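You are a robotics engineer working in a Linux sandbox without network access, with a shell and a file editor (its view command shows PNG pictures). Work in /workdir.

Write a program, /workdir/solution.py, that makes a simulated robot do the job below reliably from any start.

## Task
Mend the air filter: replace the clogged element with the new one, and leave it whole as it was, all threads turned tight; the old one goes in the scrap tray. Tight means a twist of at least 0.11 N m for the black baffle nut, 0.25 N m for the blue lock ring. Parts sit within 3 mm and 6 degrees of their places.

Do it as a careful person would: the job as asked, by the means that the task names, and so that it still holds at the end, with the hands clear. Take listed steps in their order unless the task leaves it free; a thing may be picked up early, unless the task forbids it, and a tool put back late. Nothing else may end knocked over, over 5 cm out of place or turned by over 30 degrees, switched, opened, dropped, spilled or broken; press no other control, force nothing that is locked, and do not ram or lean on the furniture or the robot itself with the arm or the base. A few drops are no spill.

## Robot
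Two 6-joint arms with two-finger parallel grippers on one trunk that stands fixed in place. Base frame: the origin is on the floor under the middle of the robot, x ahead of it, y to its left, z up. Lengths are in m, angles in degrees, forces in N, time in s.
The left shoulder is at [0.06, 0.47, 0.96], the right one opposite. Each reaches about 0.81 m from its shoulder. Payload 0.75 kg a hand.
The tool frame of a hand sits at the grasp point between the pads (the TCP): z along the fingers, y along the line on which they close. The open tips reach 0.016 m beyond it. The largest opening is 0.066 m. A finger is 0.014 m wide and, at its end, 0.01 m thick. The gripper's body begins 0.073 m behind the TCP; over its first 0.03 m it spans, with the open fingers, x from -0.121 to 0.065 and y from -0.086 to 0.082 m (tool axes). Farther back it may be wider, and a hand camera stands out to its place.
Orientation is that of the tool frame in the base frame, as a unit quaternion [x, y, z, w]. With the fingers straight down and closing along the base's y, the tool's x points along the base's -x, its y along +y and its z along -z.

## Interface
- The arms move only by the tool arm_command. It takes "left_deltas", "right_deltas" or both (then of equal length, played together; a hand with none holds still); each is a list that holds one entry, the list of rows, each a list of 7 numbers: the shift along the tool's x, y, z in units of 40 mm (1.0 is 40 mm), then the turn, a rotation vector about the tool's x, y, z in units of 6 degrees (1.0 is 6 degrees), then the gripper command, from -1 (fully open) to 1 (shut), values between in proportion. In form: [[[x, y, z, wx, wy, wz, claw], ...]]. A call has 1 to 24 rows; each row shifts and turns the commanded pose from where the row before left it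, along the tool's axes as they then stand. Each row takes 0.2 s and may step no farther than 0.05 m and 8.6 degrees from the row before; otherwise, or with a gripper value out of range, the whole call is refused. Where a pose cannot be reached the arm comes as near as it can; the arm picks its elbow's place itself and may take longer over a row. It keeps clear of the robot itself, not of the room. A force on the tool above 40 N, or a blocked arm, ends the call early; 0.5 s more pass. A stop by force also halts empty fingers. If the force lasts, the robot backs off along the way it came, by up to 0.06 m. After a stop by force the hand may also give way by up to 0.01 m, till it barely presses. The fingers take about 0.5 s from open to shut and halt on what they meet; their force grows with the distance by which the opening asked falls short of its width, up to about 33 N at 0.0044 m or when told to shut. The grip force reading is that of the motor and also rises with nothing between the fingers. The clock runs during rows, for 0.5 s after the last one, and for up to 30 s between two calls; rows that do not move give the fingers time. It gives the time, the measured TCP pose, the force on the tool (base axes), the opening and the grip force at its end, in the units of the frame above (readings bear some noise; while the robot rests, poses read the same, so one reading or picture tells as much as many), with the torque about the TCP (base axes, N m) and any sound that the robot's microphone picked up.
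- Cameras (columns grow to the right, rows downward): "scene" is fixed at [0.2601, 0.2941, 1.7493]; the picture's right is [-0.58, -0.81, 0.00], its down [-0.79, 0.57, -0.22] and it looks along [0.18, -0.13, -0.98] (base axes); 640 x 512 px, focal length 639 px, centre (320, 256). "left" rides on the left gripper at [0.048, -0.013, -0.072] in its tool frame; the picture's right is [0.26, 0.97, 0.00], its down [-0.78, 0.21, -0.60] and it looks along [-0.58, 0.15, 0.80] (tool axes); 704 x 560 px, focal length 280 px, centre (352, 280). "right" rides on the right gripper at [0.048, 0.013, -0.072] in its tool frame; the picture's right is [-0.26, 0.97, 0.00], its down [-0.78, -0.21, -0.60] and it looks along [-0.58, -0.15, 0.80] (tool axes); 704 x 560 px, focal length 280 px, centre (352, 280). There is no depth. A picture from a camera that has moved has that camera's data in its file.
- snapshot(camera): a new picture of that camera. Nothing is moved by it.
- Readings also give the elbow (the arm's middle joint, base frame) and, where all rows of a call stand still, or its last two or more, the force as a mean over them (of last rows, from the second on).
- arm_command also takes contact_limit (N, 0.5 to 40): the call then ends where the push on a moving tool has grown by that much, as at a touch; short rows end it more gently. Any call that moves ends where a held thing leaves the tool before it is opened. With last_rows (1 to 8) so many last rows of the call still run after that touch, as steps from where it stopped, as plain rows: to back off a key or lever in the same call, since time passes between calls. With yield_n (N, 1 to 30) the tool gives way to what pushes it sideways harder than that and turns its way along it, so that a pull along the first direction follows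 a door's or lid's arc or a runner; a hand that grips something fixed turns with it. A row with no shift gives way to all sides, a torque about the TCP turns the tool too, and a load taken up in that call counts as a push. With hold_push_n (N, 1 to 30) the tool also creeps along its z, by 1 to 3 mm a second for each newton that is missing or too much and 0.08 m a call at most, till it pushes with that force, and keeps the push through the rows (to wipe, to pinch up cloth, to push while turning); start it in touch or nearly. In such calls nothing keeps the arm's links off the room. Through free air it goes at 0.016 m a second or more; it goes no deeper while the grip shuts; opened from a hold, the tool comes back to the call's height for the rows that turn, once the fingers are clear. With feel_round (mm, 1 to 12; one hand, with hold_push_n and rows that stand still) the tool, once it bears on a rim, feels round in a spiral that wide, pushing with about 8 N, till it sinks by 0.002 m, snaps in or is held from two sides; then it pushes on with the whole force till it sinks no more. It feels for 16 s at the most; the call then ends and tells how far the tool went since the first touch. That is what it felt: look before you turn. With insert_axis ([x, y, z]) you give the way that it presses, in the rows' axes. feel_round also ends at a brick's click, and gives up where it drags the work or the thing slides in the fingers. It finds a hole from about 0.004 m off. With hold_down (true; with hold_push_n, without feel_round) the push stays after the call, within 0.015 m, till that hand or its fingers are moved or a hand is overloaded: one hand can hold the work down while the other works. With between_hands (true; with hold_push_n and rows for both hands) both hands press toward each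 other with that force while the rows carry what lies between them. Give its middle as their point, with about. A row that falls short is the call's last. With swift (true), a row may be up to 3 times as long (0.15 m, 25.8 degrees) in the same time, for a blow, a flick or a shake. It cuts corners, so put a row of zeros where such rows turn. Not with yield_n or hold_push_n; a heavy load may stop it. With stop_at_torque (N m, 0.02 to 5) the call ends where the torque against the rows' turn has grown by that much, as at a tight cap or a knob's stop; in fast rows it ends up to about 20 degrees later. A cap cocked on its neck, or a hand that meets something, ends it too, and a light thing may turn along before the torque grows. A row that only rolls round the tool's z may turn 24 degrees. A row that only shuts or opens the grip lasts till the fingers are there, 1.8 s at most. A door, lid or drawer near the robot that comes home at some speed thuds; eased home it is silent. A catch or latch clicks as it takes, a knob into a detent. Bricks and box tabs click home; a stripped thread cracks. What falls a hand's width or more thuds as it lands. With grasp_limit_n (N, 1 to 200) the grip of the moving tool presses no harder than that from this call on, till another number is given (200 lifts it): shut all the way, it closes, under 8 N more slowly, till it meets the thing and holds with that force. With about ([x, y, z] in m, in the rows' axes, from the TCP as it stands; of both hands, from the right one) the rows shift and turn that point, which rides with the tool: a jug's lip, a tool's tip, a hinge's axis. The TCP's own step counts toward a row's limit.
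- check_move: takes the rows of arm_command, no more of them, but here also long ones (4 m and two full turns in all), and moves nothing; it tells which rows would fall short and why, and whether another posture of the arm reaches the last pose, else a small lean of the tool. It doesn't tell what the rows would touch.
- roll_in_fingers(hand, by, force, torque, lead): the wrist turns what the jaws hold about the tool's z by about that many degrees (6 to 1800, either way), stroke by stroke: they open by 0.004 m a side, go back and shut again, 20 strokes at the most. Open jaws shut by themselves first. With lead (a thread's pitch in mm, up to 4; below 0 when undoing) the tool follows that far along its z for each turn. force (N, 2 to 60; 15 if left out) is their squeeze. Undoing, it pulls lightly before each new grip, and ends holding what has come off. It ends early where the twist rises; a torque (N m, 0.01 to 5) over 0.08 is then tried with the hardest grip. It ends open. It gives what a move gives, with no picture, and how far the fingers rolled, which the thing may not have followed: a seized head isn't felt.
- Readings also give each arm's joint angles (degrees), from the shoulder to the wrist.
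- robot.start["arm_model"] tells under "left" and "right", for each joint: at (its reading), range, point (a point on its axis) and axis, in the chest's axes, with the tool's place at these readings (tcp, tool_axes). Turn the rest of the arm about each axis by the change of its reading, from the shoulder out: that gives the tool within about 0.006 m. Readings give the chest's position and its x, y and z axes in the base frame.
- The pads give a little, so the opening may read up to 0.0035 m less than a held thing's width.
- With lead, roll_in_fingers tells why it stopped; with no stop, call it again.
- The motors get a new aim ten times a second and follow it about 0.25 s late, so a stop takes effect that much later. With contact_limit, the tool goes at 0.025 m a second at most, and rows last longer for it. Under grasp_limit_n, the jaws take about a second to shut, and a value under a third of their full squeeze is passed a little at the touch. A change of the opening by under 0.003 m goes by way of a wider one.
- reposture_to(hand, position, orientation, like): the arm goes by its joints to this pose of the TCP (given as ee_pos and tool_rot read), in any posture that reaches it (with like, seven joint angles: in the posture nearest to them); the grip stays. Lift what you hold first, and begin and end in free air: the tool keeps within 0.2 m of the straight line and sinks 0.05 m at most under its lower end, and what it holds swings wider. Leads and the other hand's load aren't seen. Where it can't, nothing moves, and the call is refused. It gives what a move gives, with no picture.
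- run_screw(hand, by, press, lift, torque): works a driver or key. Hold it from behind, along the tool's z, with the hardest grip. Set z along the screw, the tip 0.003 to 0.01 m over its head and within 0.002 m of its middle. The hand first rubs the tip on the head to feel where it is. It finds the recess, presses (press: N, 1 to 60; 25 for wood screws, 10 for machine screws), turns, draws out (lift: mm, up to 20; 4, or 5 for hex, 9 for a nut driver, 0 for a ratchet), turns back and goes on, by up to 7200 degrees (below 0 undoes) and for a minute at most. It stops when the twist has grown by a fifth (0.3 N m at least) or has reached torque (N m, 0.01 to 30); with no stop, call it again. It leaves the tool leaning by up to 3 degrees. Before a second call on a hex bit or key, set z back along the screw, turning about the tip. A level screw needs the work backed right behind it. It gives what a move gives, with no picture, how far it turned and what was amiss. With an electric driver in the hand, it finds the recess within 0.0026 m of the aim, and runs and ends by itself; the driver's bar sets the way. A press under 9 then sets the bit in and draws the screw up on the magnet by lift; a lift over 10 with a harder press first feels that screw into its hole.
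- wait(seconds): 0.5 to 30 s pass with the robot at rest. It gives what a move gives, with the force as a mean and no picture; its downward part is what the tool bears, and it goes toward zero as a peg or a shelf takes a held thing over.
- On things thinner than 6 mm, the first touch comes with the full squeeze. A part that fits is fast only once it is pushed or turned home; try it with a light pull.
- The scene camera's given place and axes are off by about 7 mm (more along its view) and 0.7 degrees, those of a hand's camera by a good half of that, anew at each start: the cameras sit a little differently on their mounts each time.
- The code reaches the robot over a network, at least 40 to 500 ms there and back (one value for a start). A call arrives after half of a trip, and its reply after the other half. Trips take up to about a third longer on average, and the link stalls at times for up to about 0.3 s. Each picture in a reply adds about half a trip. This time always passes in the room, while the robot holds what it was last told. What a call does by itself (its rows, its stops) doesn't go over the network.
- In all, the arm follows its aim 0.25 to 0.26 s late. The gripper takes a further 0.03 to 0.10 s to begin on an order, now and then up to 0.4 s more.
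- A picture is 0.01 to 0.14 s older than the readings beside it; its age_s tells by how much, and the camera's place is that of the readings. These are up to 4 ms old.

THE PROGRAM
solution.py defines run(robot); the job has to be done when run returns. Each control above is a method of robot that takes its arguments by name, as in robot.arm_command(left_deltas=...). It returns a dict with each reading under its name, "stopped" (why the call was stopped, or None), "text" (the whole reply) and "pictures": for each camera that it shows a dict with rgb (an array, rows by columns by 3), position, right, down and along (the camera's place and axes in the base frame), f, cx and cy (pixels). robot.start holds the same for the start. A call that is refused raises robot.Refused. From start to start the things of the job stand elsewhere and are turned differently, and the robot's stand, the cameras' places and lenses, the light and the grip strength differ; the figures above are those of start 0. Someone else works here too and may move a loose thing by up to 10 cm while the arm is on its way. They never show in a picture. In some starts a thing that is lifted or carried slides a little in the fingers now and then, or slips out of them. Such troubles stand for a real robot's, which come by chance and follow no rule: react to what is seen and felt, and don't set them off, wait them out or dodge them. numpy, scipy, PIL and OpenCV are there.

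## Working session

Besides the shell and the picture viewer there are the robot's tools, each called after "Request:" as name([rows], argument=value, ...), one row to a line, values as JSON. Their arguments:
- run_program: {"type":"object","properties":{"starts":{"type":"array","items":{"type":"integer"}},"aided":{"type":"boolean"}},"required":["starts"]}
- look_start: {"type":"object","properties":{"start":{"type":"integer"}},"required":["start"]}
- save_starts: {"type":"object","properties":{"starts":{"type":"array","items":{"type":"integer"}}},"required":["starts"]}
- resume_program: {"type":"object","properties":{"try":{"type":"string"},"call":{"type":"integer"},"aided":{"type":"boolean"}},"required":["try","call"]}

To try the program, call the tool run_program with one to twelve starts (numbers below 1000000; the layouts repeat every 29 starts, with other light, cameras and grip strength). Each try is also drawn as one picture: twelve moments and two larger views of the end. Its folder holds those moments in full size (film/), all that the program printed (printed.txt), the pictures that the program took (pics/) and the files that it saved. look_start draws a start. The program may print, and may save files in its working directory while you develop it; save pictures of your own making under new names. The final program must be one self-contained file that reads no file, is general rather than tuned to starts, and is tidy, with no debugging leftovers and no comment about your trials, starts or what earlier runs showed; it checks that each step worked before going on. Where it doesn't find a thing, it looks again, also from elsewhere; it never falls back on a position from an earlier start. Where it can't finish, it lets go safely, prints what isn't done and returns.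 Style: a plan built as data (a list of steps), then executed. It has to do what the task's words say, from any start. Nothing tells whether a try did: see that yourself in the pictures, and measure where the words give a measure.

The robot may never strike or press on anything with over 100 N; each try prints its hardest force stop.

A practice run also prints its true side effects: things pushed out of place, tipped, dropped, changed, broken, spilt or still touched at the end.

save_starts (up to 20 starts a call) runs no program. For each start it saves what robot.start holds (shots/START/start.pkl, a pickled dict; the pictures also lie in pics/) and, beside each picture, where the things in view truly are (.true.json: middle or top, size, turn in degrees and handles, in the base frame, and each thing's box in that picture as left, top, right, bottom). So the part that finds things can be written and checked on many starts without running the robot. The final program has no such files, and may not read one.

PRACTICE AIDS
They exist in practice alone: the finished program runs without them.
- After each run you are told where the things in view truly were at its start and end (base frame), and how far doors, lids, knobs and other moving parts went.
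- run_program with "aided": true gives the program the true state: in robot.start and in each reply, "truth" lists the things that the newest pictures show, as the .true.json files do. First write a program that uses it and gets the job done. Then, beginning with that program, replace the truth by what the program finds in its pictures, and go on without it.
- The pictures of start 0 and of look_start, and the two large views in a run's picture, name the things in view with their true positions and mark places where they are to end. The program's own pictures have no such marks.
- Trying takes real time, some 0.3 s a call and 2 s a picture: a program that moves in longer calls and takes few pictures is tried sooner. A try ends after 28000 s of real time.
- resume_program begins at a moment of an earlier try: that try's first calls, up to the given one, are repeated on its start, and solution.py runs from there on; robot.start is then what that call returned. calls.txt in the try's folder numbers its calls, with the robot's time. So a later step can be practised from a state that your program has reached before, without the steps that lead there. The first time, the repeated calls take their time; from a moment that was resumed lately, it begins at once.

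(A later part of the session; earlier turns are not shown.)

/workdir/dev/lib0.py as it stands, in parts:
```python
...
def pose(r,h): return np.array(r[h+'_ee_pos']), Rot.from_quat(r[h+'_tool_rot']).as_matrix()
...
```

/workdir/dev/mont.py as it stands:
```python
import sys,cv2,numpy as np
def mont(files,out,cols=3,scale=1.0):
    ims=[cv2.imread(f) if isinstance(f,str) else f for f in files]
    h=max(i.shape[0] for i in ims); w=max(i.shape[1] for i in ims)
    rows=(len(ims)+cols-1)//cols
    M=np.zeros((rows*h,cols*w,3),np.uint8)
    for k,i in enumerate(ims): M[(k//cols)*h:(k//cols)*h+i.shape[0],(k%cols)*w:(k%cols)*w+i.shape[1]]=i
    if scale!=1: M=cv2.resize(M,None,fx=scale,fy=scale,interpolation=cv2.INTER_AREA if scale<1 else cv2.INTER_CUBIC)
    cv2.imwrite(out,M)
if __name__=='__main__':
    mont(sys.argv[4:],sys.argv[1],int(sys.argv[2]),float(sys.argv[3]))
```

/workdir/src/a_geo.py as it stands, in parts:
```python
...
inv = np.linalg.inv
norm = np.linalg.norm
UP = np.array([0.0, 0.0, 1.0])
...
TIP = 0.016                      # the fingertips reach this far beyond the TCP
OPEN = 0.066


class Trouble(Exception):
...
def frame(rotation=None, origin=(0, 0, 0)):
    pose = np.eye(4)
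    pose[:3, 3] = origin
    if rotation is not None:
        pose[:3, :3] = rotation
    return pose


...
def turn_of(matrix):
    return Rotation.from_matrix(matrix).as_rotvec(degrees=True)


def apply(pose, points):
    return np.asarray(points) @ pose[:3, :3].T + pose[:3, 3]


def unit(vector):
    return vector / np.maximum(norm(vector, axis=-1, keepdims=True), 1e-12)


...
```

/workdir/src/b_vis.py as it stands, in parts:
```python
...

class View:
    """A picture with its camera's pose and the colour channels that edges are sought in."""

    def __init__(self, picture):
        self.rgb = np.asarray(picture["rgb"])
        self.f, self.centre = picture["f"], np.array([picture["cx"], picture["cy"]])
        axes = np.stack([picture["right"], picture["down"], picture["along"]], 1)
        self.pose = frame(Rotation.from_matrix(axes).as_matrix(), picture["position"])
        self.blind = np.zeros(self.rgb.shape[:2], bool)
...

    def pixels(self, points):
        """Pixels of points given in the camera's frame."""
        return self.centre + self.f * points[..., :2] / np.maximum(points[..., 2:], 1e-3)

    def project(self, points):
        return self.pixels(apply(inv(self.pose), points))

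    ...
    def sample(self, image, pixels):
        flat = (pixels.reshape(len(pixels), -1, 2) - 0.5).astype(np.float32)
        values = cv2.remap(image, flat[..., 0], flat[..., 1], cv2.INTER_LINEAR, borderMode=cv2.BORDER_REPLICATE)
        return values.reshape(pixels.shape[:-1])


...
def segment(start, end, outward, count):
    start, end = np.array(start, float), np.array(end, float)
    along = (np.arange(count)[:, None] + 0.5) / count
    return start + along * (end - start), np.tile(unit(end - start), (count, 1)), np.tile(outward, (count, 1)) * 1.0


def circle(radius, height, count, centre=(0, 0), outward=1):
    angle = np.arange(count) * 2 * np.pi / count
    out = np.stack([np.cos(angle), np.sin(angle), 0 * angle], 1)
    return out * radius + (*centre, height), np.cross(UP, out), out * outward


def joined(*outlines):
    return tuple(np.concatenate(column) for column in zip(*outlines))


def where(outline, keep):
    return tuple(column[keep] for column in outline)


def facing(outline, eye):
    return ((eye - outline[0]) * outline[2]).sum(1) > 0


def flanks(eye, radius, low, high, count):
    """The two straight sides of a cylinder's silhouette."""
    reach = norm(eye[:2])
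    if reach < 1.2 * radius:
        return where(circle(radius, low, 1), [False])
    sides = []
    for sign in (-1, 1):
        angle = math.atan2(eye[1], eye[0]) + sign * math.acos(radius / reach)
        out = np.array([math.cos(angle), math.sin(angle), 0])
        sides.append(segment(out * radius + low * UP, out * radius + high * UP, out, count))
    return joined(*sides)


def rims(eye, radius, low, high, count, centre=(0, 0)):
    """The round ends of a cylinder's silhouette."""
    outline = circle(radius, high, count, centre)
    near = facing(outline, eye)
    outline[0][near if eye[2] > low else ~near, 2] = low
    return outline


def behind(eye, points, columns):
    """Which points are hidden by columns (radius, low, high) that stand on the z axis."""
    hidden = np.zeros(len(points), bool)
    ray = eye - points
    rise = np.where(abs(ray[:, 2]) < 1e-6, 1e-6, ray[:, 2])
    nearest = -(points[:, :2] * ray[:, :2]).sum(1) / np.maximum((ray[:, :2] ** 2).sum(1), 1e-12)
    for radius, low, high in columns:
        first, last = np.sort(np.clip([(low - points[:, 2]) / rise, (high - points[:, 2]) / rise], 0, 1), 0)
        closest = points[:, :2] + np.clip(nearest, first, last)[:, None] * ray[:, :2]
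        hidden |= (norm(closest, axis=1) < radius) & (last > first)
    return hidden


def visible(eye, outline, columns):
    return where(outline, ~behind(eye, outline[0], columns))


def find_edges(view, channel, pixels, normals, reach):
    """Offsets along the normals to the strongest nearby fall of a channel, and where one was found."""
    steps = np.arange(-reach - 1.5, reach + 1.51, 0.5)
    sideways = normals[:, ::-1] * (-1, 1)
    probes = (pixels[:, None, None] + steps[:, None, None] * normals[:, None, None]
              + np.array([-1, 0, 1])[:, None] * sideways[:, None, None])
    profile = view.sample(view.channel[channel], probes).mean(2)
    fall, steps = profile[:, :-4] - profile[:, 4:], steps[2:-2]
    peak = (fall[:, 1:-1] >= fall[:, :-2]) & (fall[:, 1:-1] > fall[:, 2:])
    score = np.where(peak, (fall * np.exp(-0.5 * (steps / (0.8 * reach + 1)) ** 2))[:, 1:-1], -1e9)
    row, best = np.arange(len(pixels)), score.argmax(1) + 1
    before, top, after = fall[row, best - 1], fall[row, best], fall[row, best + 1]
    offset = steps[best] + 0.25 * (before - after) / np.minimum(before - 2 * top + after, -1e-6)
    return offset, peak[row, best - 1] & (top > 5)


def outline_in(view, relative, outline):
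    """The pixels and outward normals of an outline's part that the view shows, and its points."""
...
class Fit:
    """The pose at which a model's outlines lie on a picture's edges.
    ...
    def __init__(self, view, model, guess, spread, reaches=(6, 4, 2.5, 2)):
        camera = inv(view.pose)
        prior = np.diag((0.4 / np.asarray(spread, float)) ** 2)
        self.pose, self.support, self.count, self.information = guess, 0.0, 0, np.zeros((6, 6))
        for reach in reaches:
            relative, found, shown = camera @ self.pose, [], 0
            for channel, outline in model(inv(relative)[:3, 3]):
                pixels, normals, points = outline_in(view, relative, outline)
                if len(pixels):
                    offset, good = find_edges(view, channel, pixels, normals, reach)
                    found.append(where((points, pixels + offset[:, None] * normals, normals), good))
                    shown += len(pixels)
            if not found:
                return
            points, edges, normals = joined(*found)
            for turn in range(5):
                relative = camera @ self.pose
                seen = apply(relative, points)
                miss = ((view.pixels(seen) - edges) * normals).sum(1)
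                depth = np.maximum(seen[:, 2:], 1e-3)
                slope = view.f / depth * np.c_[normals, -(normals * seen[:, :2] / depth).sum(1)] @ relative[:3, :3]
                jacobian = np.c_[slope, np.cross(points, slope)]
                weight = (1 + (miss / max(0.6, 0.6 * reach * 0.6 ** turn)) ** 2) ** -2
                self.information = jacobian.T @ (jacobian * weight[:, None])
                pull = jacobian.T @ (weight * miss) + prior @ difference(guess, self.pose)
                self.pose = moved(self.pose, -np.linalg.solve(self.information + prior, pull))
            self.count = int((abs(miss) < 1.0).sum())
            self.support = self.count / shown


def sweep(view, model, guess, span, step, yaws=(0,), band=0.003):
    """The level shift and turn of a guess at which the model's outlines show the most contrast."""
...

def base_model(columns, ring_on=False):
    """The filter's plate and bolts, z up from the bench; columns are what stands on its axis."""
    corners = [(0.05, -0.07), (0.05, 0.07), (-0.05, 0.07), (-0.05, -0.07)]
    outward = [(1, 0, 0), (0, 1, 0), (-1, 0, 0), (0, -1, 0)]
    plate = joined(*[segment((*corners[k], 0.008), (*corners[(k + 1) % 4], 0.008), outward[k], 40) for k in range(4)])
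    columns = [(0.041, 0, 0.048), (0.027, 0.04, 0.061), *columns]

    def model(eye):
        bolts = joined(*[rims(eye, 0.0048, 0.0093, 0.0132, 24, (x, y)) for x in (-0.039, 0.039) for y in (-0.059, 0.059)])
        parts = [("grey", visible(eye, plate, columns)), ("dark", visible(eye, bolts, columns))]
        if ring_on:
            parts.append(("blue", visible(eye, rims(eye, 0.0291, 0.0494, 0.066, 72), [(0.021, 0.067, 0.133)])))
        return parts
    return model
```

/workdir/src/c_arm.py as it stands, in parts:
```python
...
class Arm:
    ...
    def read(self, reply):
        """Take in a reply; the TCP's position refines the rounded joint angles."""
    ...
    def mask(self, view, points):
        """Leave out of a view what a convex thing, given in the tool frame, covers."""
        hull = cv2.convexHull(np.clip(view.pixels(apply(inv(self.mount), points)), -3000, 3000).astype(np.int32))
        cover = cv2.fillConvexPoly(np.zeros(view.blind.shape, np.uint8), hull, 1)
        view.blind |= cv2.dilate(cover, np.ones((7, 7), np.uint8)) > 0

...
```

View /tmp/m.png

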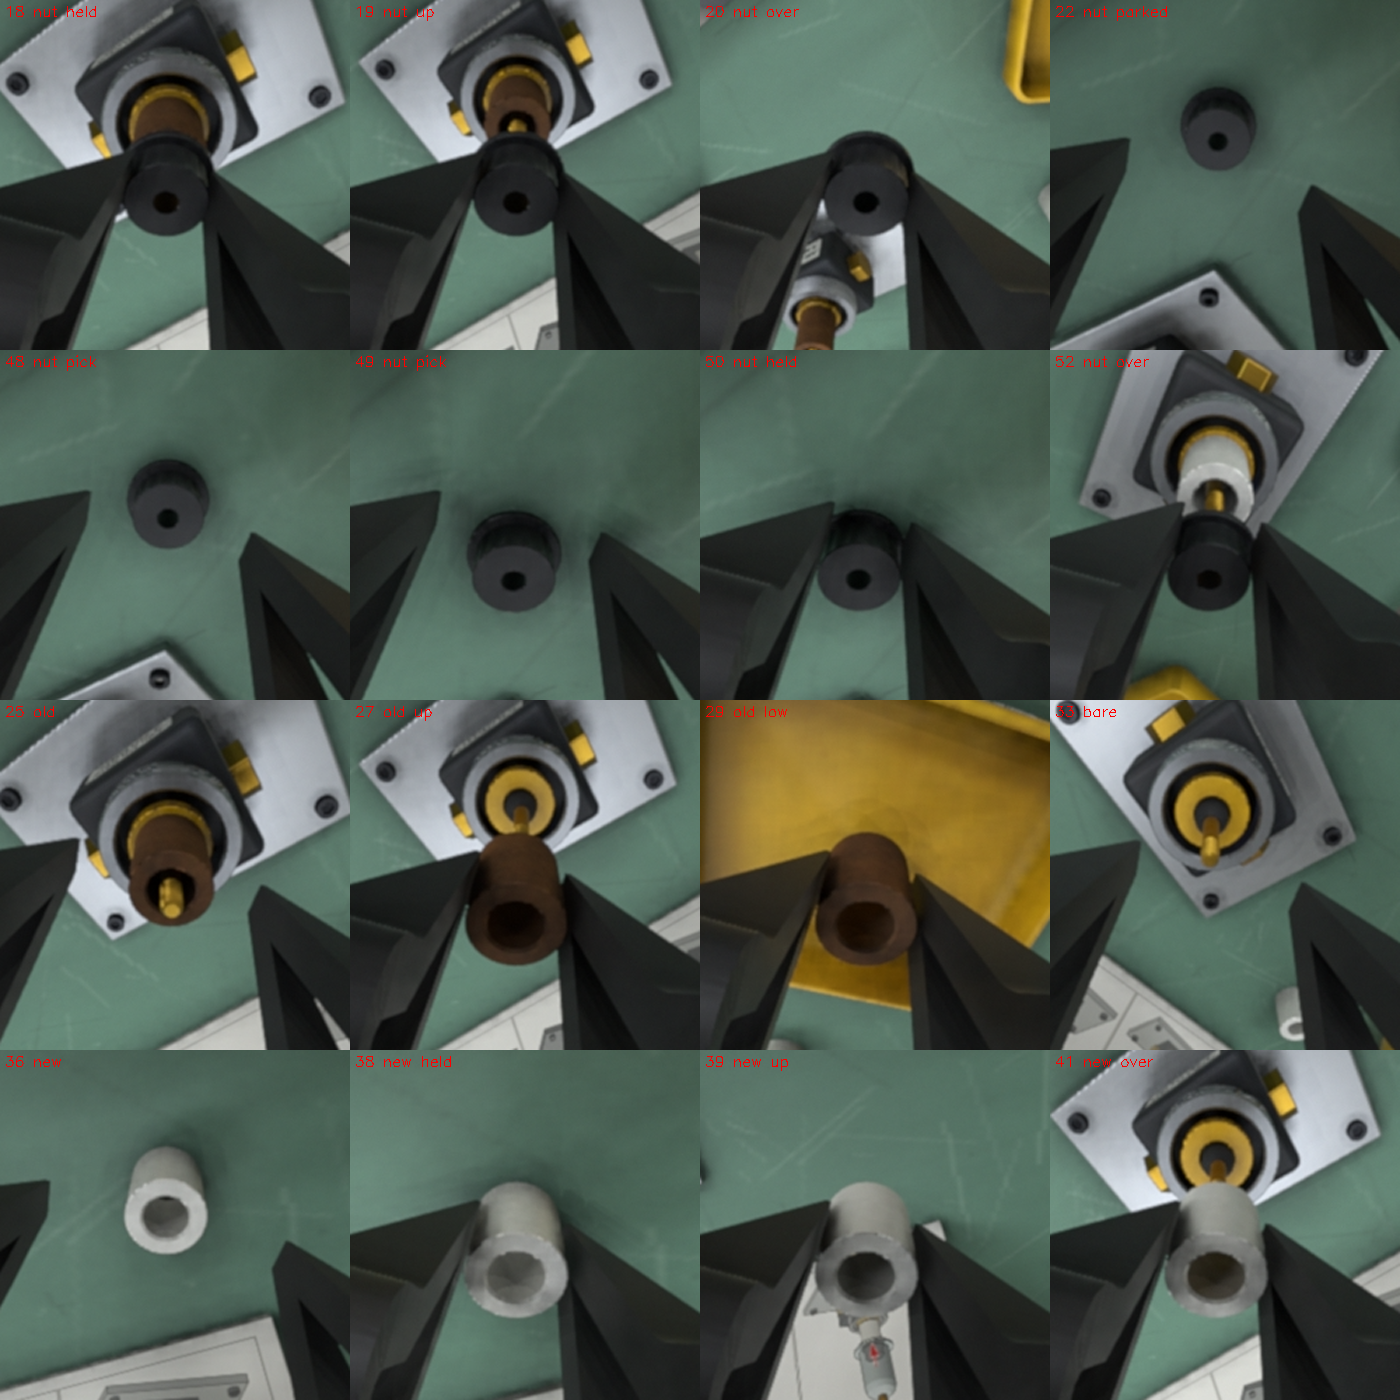

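```bash
cd /workdir && ls runs/013_start15/film | head -20; python3 dev/mont.py /tmp/m.png 3 0.75 shots/1/pics/000_scene.png shots/2/pics/000_scene.png shots/4/pics/000_scene.png shots/9/pics/000_scene.png shots/12/pics/000_scene.png shots/20/pics/000_scene.png
```

```text
00_0s.png
01_30s.png
02_55s.png
03_87s.png
04_112s.png
05_146s.png
06_185s.png
07_236s.png
08_292s.png
09_387s.png
10_482s.png
11_584s.png
```

View /tmp/m.png

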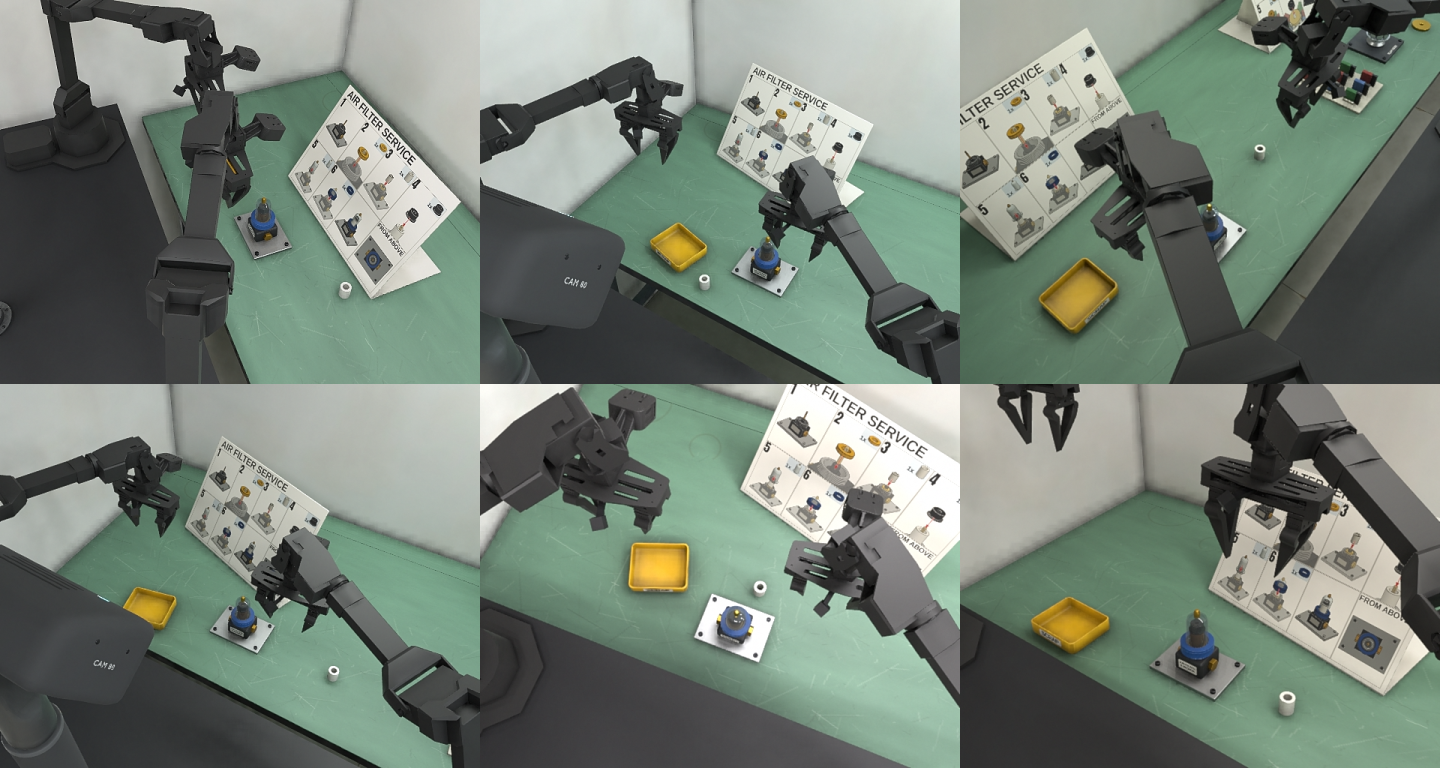

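```bash
cd /workdir && cat > dev/lib.py <<'E'
import glob,pickle,json,sys,time
src=''.join(open(f).read() for f in sorted(glob.glob('/workdir/src/[a-y]_*.py')))
exec(compile(src,'src','exec'))
np.set_printoptions(precision=2,suppress=True,linewidth=170)
def mm(v): return np.round(np.asarray(v)*1000,1).tolist()
def logview(l):
    rgb=l['rgb']
    P=l['pose']; v=View(dict(rgb=rgb,f=l['f'],cx=l['centre'][0],cy=l['centre'][1],right=P[:3,0],down=P[:3,1],along=P[:3,2],position=P[:3,3]))
    v.blind=np.unpackbits(l['blind']).reshape(v.blind.shape).astype(bool); return v
def truths(s):
    T={}
    for f in glob.glob(f'/workdir/shots/{s}/**/*.true.json',recursive=True):
        d=json.load(open(f)); d=d if isinstance(d,list) else d.get('things',d)
        for t in d: T[t['name']]=t
    return T
def start(s): return pickle.load(open(f'/workdir/shots/{s}/start.pkl','rb'))
def draw(v,model,pose,scale=3,size=70,col=(0,0,255),im=None):
    rel=inv(v.pose)@pose; c=v.project(apply(pose,[0,0,.01])); x0,y0=(c-size).astype(int)
    if im is None: im=cv2.warpAffine(v.rgb[:,:,::-1],np.array([[scale,0,-x0*scale+(scale-1)/2],[0,scale,-y0*scale+(scale-1)/2]],float),(2*size*scale,2*size*scale),flags=cv2.INTER_CUBIC)
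    for ch,o in model(inv(rel)[:3,3]):
        for p in outline_in(v,rel,o)[0]: cv2.circle(im,tuple(((p-(x0,y0))*scale-.5).round().astype(int).tolist()),1,col,-1)
    return im
def sheet(ims,cols,path='/tmp/m.png'):
    ims=list(ims)
    while len(ims)%cols: ims.append(ims[0]*0)
    cv2.imwrite(path,np.vstack([np.hstack(ims[i:i+cols]) for i in range(0,len(ims),cols)]))
E
cat > /tmp/p.py <<'E'
exec(open('/workdir/dev/lib.py').read())
R=[]
for s in range(29):
    st=start(s)
    for cam in ('left','right','scene'):
        v=View(st['pictures'][cam]); g=v.channel['grey']; L=v.channel['light']; Y=v.channel['yellow']; r,gg,b=cv2.split(v.rgb.astype(float))
        m=(g<-12)&(gg>r)&(L>50); w=(L>170)&(g>-12)
        R.append([m.mean()*100,*np.percentile(g[m],[5,50,95]),*np.percentile(L[m],[5,50,95]),np.median(Y[m]),np.median((gg-r)[m]*110/(L[m]+10)),np.median(v.channel['blue'][m]),*( [np.median(g[w]),np.median(Y[w]),np.median((gg-r)[w]*110/(L[w]+10))] if w.any() else [0,0,0]),np.std((g-cv2.blur(g,(5,5)))[m])])
R=np.array(R); print('share g5 g50 g95 L5 L50 L95 yellow g-r blue | white: g Y g-r | noise'); print(R.min(0)); print(np.median(R,0)); print(R.max(0))
L=pickle.load(open('runs/013_start15/log.pkl','rb'))
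for i,px,n in ((29,(300,160),'tray'),(29,(347,225),'old side'),(29,(347,290),'old top'),(22,(352,200),'nut'),(36,(347,282),'white top'),(36,(347,230),'white side'),(38,(347,225),'white held'),(38,(300,150),'bench')):
    print(n,L[i]['rgb'][px[1]-2:px[1]+3,px[0]-2:px[0]+3].mean((0,1)))
E
python3 /tmp/p.py
```

```text
share g5 g50 g95 L5 L50 L95 yellow g-r blue | white: g Y g-r | noise
[ 17.01 -28.26 -25.78 -23.07  65.67  90.   110.   -25.64  15.89 -19.34  -4.71 -10.95 -12.84   0.55]
[ 30.64 -24.98 -21.34 -18.01  90.   119.33 140.67  -6.56  24.51  -5.72  -1.68   4.52  -2.16   0.77]
[ 47.18 -20.77 -17.19 -14.51 125.33 174.   186.67  10.93  32.82   9.14   1.74  15.58   6.21   1.48]
tray [166.8  133.84  52.16]
old side [74.04 49.92 29.96]
old top [43.04 31.32 23.68]
nut [49.96 51.32 54.12]
white top [ 80.12 106.08  92.48]
white side [65.44 66.72 62.08]
white held [150.44 153.08 143.32]
bench [ 91.12 117.   104.48]
```

```bash
cd /workdir && python3 - <<'E'
p='src/b_vis.py'; s=open(p).read()
a=s.index("class View:"); b=s.index("    def pixels(self, points):")
s=s[:a]+'''def is_bench(rgb):
    red, green, blue = cv2.split(cv2.blur(rgb, (3, 3)))
    level = (red + green + blue) / 3 + 10
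    return (green - (red + blue) / 2 > 0.1 * level) & (green - red > 0.09 * level) & (level > 45)


class View:
    """A picture, balanced on the bench's green, with its camera's pose.

    channel holds the images in which edges are sought, colour the masks by which things are spotted.
    """

    def __init__(self, picture):
        self.rgb = np.asarray(picture["rgb"])
        self.f, self.centre = picture["f"], np.array([picture["cx"], picture["cy"]])
        axes = np.stack([picture["right"], picture["down"], picture["along"]], 1)
        self.pose = frame(Rotation.from_matrix(axes).as_matrix(), picture["position"])
        self.blind = np.zeros(self.rgb.shape[:2], bool)
        rgb = self.rgb.astype(np.float32)
        bench = is_bench(rgb)
        if bench.mean() > 0.02:
            rgb *= BENCH_GREEN / np.median(rgb[bench], 0)
            bench = is_bench(rgb)
        red, green, blue = cv2.split(rgb)
        light = (red + green + blue) / 3
        share = 110 / (light + 10)
        self.channel = {
            "dark": -light,
            "grey": ((red + blue) / 2 - green) * share,
            "blue": (blue - (red + green) / 2) * share,
            "yellow": (np.minimum(red, green) - blue) * share,
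        }
        neutral = ~bench & (abs(red - blue) * share < 22)
        masks = {
            "green": bench,
            "white": neutral & (light > 110),
            "black": neutral & (light < 85),
            "brown": ((red - green) * share > 14) & (light < 100) & (self.channel["yellow"] < 48),
            "blue": self.channel["blue"] > 25,
            "yellow": self.channel["yellow"] > 48,
        }
        self.colour = {name: mask.astype(np.float32) for name, mask in masks.items()}

'''+s[b:]
a=s.index("def facing("); b=s.index("def find_edges(")
s=s[:a]+'''def facing(outline, eye):
    return ((eye - outline[0]) * outline[2]).sum(1) > 0


def cylinder(eye, radius, low, high, count):
    """The silhouette of a cylinder that stands on the z axis."""
    pieces = []
    for height, sign in ((low, -1), (high, 1)):
        rim = circle(radius, height, count)
        points, tangents, outward = where(rim, facing(rim, eye) != (sign * (eye[2] - height) > 0))
        pieces.append((points, tangents, unit(outward + sign * UP)))
    if norm(eye[:2]) > 1.2 * radius:
        for sign in (-1, 1):
            angle = math.atan2(eye[1], eye[0]) + sign * math.acos(radius / norm(eye[:2]))
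            out = np.array([math.cos(angle), math.sin(angle), 0])
            pieces.append(segment(out * radius + low * UP, out * radius + high * UP, out,
                                  math.ceil(count * (high - low) / (10 * radius))))
    return joined(*pieces)


def visible(eye, outline, columns, beyond=0.0):
    """The part of an outline that no column (radius, low, high) hides; with beyond 1, nor backs."""
    points = outline[0]
    hidden = np.zeros(len(points), bool)
    ray = eye - points
    rise = np.where(abs(ray[:, 2]) < 1e-6, 1e-6, ray[:, 2])
    nearest = -(points[:, :2] * ray[:, :2]).sum(1) / np.maximum((ray[:, :2] ** 2).sum(1), 1e-12)
    for radius, low, high in columns:
        first, last = np.sort(np.clip([(low - points[:, 2]) / rise, (high - points[:, 2]) / rise], -beyond, 1), 0)
        closest = points[:, :2] + np.clip(nearest, first, last)[:, None] * ray[:, :2]
        hidden |= (norm(closest, axis=1) < radius) & (last > first)
    return where(outline, ~hidden)


def silhouette(eye, columns, count):
    return joined(*[visible(eye, cylinder(eye, *column, count), [other for other in columns if other != column], 1.0)
                    for column in columns])


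'''+s[b:]
s=s.replace('''def circle(radius, height, count, centre=(0, 0), outward=1):
    angle = np.arange(count) * 2 * np.pi / count
    out = np.stack([np.cos(angle), np.sin(angle), 0 * angle], 1)
    return out * radius + (*centre, height), np.cross(UP, out), out * outward
''','''def circle(radius, height, count):
    angle = np.arange(count) * 2 * np.pi / count
    out = np.stack([np.cos(angle), np.sin(angle), 0 * angle], 1)
    return out * radius + height * UP, np.cross(UP, out), out
''')
a=s.index("def base_model(")
s=s[:a]+'''def base_model(columns):
    """The filter's plate and bolts, z up from the bench; columns are what stands on its axis."""
    corners = [(0.05, -0.07), (0.05, 0.07), (-0.05, 0.07), (-0.05, -0.07)]
    outward = [(1, 0, 0), (0, 1, 0), (-1, 0, 0), (0, -1, 0)]
    plate = joined(*[segment((*corners[k], 0.008), (*corners[(k + 1) % 4], 0.008), outward[k], 40) for k in range(4)])
    columns = [(0.041, 0, 0.048), (0.027, 0.04, 0.061), *columns]

    def model(eye):
        bolts = []
        for place in ((x, y, 0) for x in (-0.039, 0.039) for y in (-0.059, 0.059)):
            points, tangents, out = cylinder(eye - place, 0.0048, 0.0093, 0.0132, 20)
            bolts.append((points + place, tangents, out))
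        return [("grey", visible(eye, plate, columns)), ("dark", visible(eye, joined(*bolts), columns))]
    return model


ELEMENT = [(0.0125, 0.0, 0.030)]
NUT = [(0.014, 0.0, 0.0025), (0.011, 0.0025, 0.015)]
RING = [(0.0291, 0.0, 0.0166)]
BOWL = [(0.0185, 0.0166, 0.066)]
DRAIN = [(0.005, 0.068, 0.081)]


def element_model(eye):
    return [("grey", silhouette(eye, ELEMENT, 64))]


def nut_model(eye):
    parts = [("dark", silhouette(eye, NUT, 64))]
    if eye[2] > 0.5 * norm(eye[:2]):
        parts.append(("dark", circle(0.003, 0.015, 16)))
    return parts


def ring_model(eye):
    lip = circle(0.0195, 0.0166, 48)
    points, tangents, outward = where(lip, facing(lip, eye * (1, 1, 0)))
    return [("blue", visible(eye, silhouette(eye, RING, 96), [(0.021, 0.0176, 0.07)] + DRAIN)),
            ("blue", (points, tangents, -outward))]


def bowl_model(eye):
    return ring_model(eye) + [("yellow", silhouette(eye, DRAIN, 32))]
'''
open(p,'w').write(s)
p='src/a_geo.py'; s=open(p).read()
s=s.replace("OPEN = 0.066\n","OPEN = 0.066\nBENCH_GREEN = np.array([108, 137, 116], np.float32)\n")
open(p,'w').write(s)
E
cat > /tmp/p.py <<'E'
exec(open('/workdir/dev/lib.py').read())
L=pickle.load(open('runs/013_start15/log.pkl','rb')); ims=[]
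def held(z): return frame(np.diag([1.,-1,-1]),(0,0,z))
for i,m,z in ((18,nut_model,.0237),(19,nut_model,.0237),(20,nut_model,.0237),(50,nut_model,.0225),(27,element_model,.0276),(38,element_model,.028),(39,element_model,.028),(41,element_model,.028),(6,bowl_model,.049),(7,bowl_model,.049),(8,bowl_model,.049)):
    v=logview(L[i]); g=L[i]['tool']@held(z)
    if i==50: g=g@frame(origin=(-.006,0,0))
    f=Fit(v,m,g,[.003,.0005,.003,.01,.08,1e-4],(8,5,3,2)); h=inv(L[i]['tool'])@f.pose
    print(i,L[i]['tag'],mm(h[:3,3]),turn_of(h[:3,:3]@np.diag([1.,-1,-1])),'%.2f'%f.support,f.count)
    ims.append(cv2.resize(draw(v,m,f.pose,*((3,55) if m!=bowl_model else (2,130))),(330,330)))
for i,m,p in ((48,nut_model,(-.105,.107,0)),(36,element_model,(.038,.172,0)),(9,bowl_model,(-.125,-.059,0)),(11,nut_model,(0,0,.089)),(17,nut_model,(0,0,.095))):
    v=logview(L[i]); g=sweep(v,m,frame(origin=p),.012,.002)
    f=Fit(v,m,g,[.004,.004,.003,.005,.005,1e-4],(6,4,2.5,2)); print(i,L[i]['tag'],mm(f.pose[:3,3]),'%.2f'%f.support,f.count)
    ims.append(draw(v,m,f.pose,3,55))
sheet(ims,4)
E
python3 /tmp/p.py
```

```text
18 nut held [-0.1, -0.2, 22.8] [ 0.11 -1.81  0.  ] 0.84 52
19 nut up [-0.6, -0.1, 23.3] [-0.24 -2.36  0.  ] 0.85 52
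20 nut over [-0.6, 0.0, 23.4] [-0.5  -2.36  0.  ] 0.87 53
50 nut held [-8.5, 0.0, 21.6] [ 0.08 -2.37  0.  ] 0.90 53
27 old up [-2.9, 0.5, 31.9] [0.87 1.08 0.  ] 0.80 44
38 new held [-0.2, -0.1, 26.2] [ 0.19 -0.28  0.  ] 1.00 50
39 new up [0.3, -0.2, 24.3] [ 0.05 -2.71  0.  ] 0.53 26
41 new over [-0.1, 0.1, 27.0] [0.19 1.21 0.  ] 0.75 40
6 bowl held [1.1, 0.7, 49.7] [-0.64  0.69 -0.  ] 0.62 81
7 bowl over [0.2, 1.0, 52.8] [-0.35  1.82 -0.  ] 0.64 83
8 bowl low [0.5, 0.9, 51.9] [-0.48  1.5   0.  ] 0.76 99
48 nut pick [-103.4, 106.2, 0.2] 0.98 92
36 new [37.1, 170.9, 3.5] 1.00 96
9 bowl parked [-123.3, -57.9, 3.3] 0.77 108
11 nut [0.1, 0.7, 90.3] 0.84 78
17 nut [-0.5, -0.0, 95.6] 0.80 77
```

View /tmp/m.png

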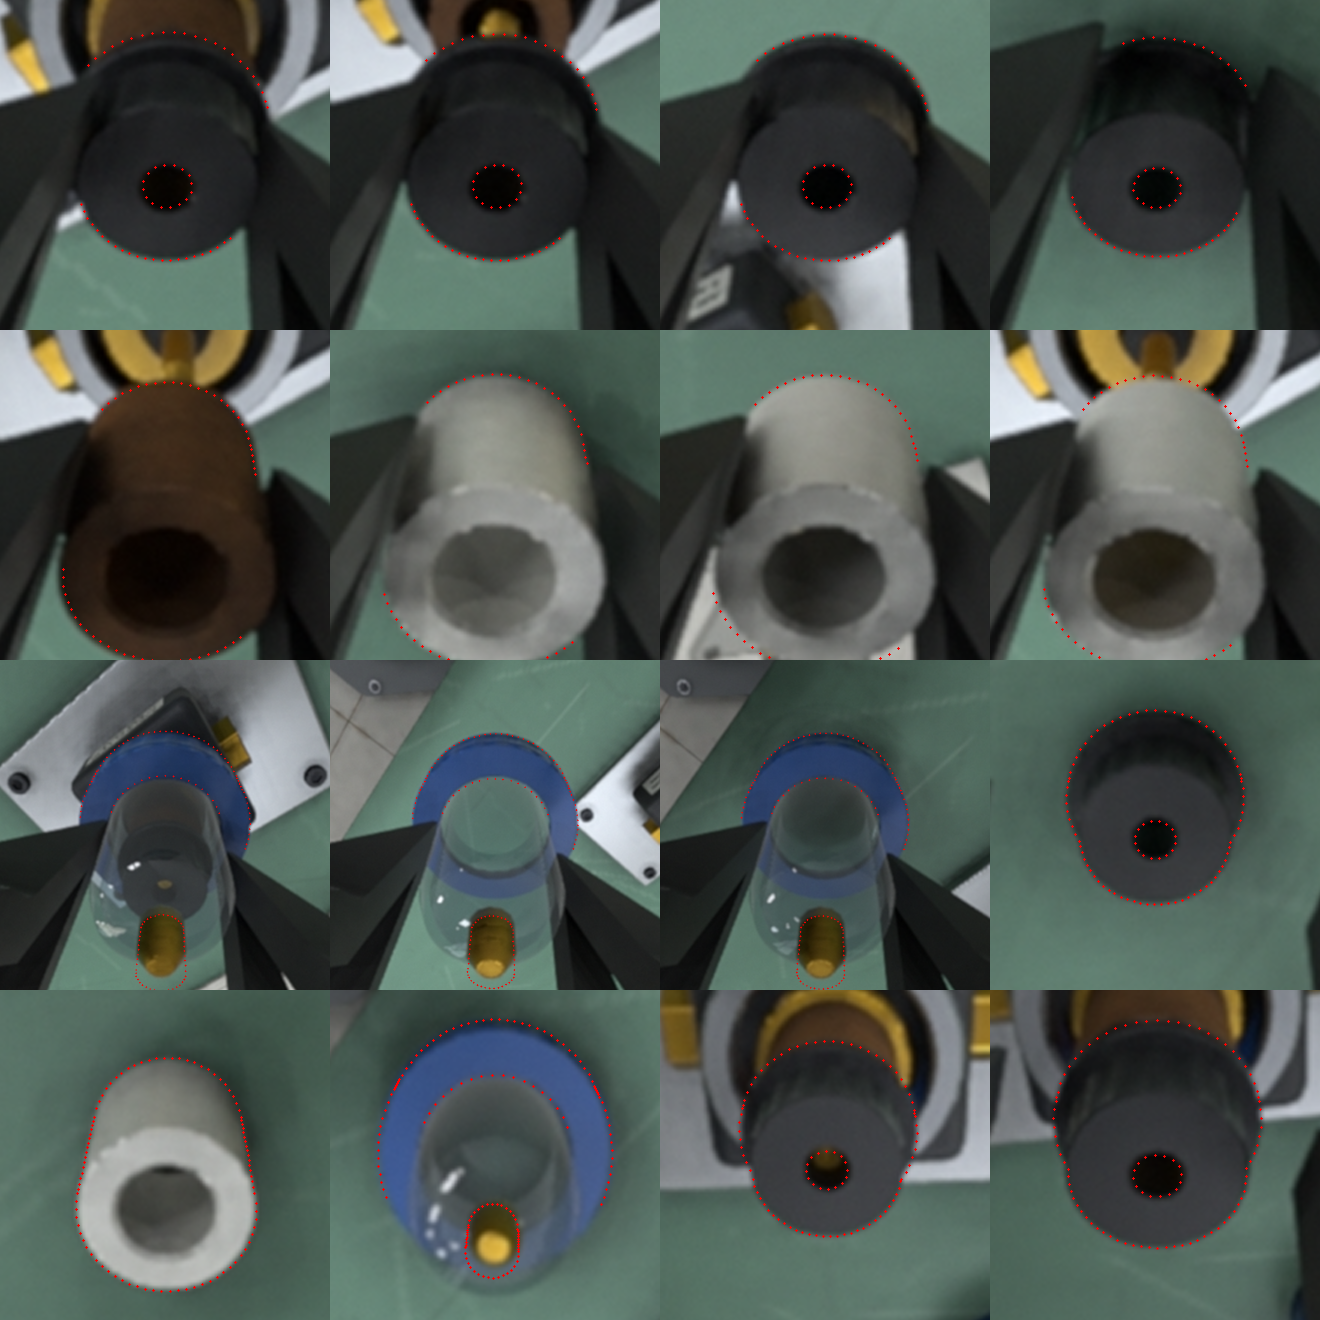

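```bash
cd /workdir && python3 - <<'E'
p='src/b_vis.py'; s=open(p).read()
s=s.replace('''        self.channel = {
            "dark"''','''        self.channel = {
            "any": rgb * 0.6,
            "dark"''')
s=s.replace("return values.reshape(pixels.shape[:-1])","return values.reshape(pixels.shape[:-1] + image.shape[2:])")
s=s.replace('''    fall, steps = profile[:, :-4] - profile[:, 4:], steps[2:-2]
''','''    fall, steps = profile[:, :-4] - profile[:, 4:], steps[2:-2]
    if channel == "any":
        fall = np.sqrt(8 * norm(fall, axis=2))
''')
s=s.replace('''def nut_model(eye):''','''def held_element_model(eye):
    outer, bore = circle(0.0125, 0.030, 64), circle(0.0075, 0.030, 48)
    return [("any", joined(silhouette(eye, ELEMENT, 64), where(outer, facing(outer, eye)), bore))]


def nut_model(eye):''')
s=s.replace("DRAIN = [(0.005, 0.068, 0.081)]","DRAIN = [(0.0048, 0.066, 0.076)]")
s=s.replace("            self.count = int((abs(miss) < 1.0).sum())","            self.dbg = points, edges, normals, miss\n            self.count = int((abs(miss) < 1.0).sum())")
open(p,'w').write(s)
E
cat > /tmp/p.py <<'E'
exec(open('/workdir/dev/lib.py').read())
from scipy.optimize import least_squares
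L=pickle.load(open('runs/013_start15/log.pkl','rb')); L2=pickle.load(open('runs/009_start15/log.pkl','rb'))
def held(z): return frame(np.diag([1.,-1,-1]),(0,0,z))
def calib(model,items,radii,heights):
    obs=[]
    for l,g,sig in items:
        v=logview(l); f=Fit(v,model,g,[.003,.003,.002,.003,.003,1e-4],(8,5,3,2)); p,e,n,m=f.dbg; k=abs(m)<2
        obs.append((v,g,sig,f.pose,p[k],e[k],n[k])); print('%.2f'%f.support,end=' ')
    R=np.array(radii); H=np.array(heights)
    def res(x):
        out=[]
        for k,(v,g,sig,pose,p,e,n) in enumerate(obs):
            r=norm(p[:,:2],axis=1); i=abs(r[:,None]-R).argmin(1); q=p.copy(); q[:,:2]*=((r+x[i]*1e-3)/r)[:,None]
            q[:,2]+=np.interp(p[:,2],H,np.r_[0,x[len(R):len(R)+len(H)-1]])*1e-3
            o=len(R)+len(H)-1+3*k; P=pose.copy(); P[:3,3]+=x[o:o+3]*1e-3
            out+=[((v.project(apply(P,q))-e)*n).sum(1)/.3/3,(P[:3,3]-g[:3,3])*1000/sig]
        return np.concatenate(out+[x[:len(R)+len(H)-1]/3])
    r=least_squares(res,np.zeros(len(R)+len(H)-1+3*len(obs)),loss='soft_l1',f_scale=.5)
    print('\nradii',R*1000+r.x[:len(R)],'heights',H[1:]*1000+r.x[len(R):len(R)+len(H)-1],'rms',np.sqrt(np.mean(r.fun**2)))
    print([mm(o[3][:3,3]+r.x[len(R)+len(H)-1+3*k:][:3]*1e-3) for k,o in enumerate(obs)])
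O=lambda *p:frame(origin=p)
calib(nut_model,[(L[i],O(0,0,.089),(.3,.3,.5)) for i in (10,11,12)]+[(L[i],O(0,0,.095),(.3,.3,.5)) for i in (13,14,15,16,17,18)]+[(L[22],O(-.105,.107,0),(5,5,2)),(L[48],O(-.1034,.106,0),(5,5,2)),(L[49],O(-.1034,.106,0),(5,5,2))],[.003,.011,.014],[0,.0025,.015])
calib(held_element_model,[(L[i],O(0,0,.059),(.5,.5,.4)) for i in (24,25,26,47)]+[(L[i],O(.037,.171,.001),(5,5,2)) for i in (35,36,37,38)],[.0075,.0125],[0,.03])
calib(bowl_model,[(L[i],O(0,0,.0494),(.3,.3,.4)) for i in (0,1,2,3,4)]+[(L[9],O(-.124,-.058,0.001),(5,5,2))],[.0048,.0195,.0291],[0,.0166,.066,.076])
E
python3 /tmp/p.py
```

```text
0.69 0.84 0.82 0.88 0.85 0.78 0.81 0.81 0.84 1.00 0.98 0.95 
radii [ 3.31 11.23 13.77] heights [ 3.96 15.26] rms 0.49183422831286583
[[0.7, 0.1, 88.6], [0.0, 0.6, 89.3], [-0.1, 0.4, 89.5], [-0.2, 0.2, 95.4], [-0.2, -0.0, 95.5], [-0.2, 0.3, 95.4], [-0.6, 0.1, 95.5], [-0.3, -0.0, 95.4], [-0.1, -0.5, 94.9], [-104.0, 106.4, 0.8], [-103.6, 106.3, -0.1], [-103.5, 106.5, 0.1]]
0.89 0.78 0.78 0.84 0.94 0.80 0.85 0.71 
radii [ 7.16 12.42] heights [29.34] rms 0.6580242804497456
[[1.0, -0.1, 58.8], [0.8, -0.2, 59.0], [0.6, -0.2, 59.2], [0.1, -0.3, 60.3], [38.3, 171.1, 1.8], [37.7, 170.7, 2.1], [37.8, 170.8, 2.0], [38.1, 172.2, 2.3]]
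0.79 0.72 0.69 0.78 0.69 0.86 
radii [ 4.71 19.18 29.33] heights [16.57 68.55 78.66] rms 0.7414591199257513
[[0.1, 0.4, 49.4], [0.2, -0.0, 49.9], [-0.1, 0.4, 48.9], [0.5, 0.2, 50.3], [-0.2, 0.4, 48.1], [-123.3, -58.3, -0.2]]
```

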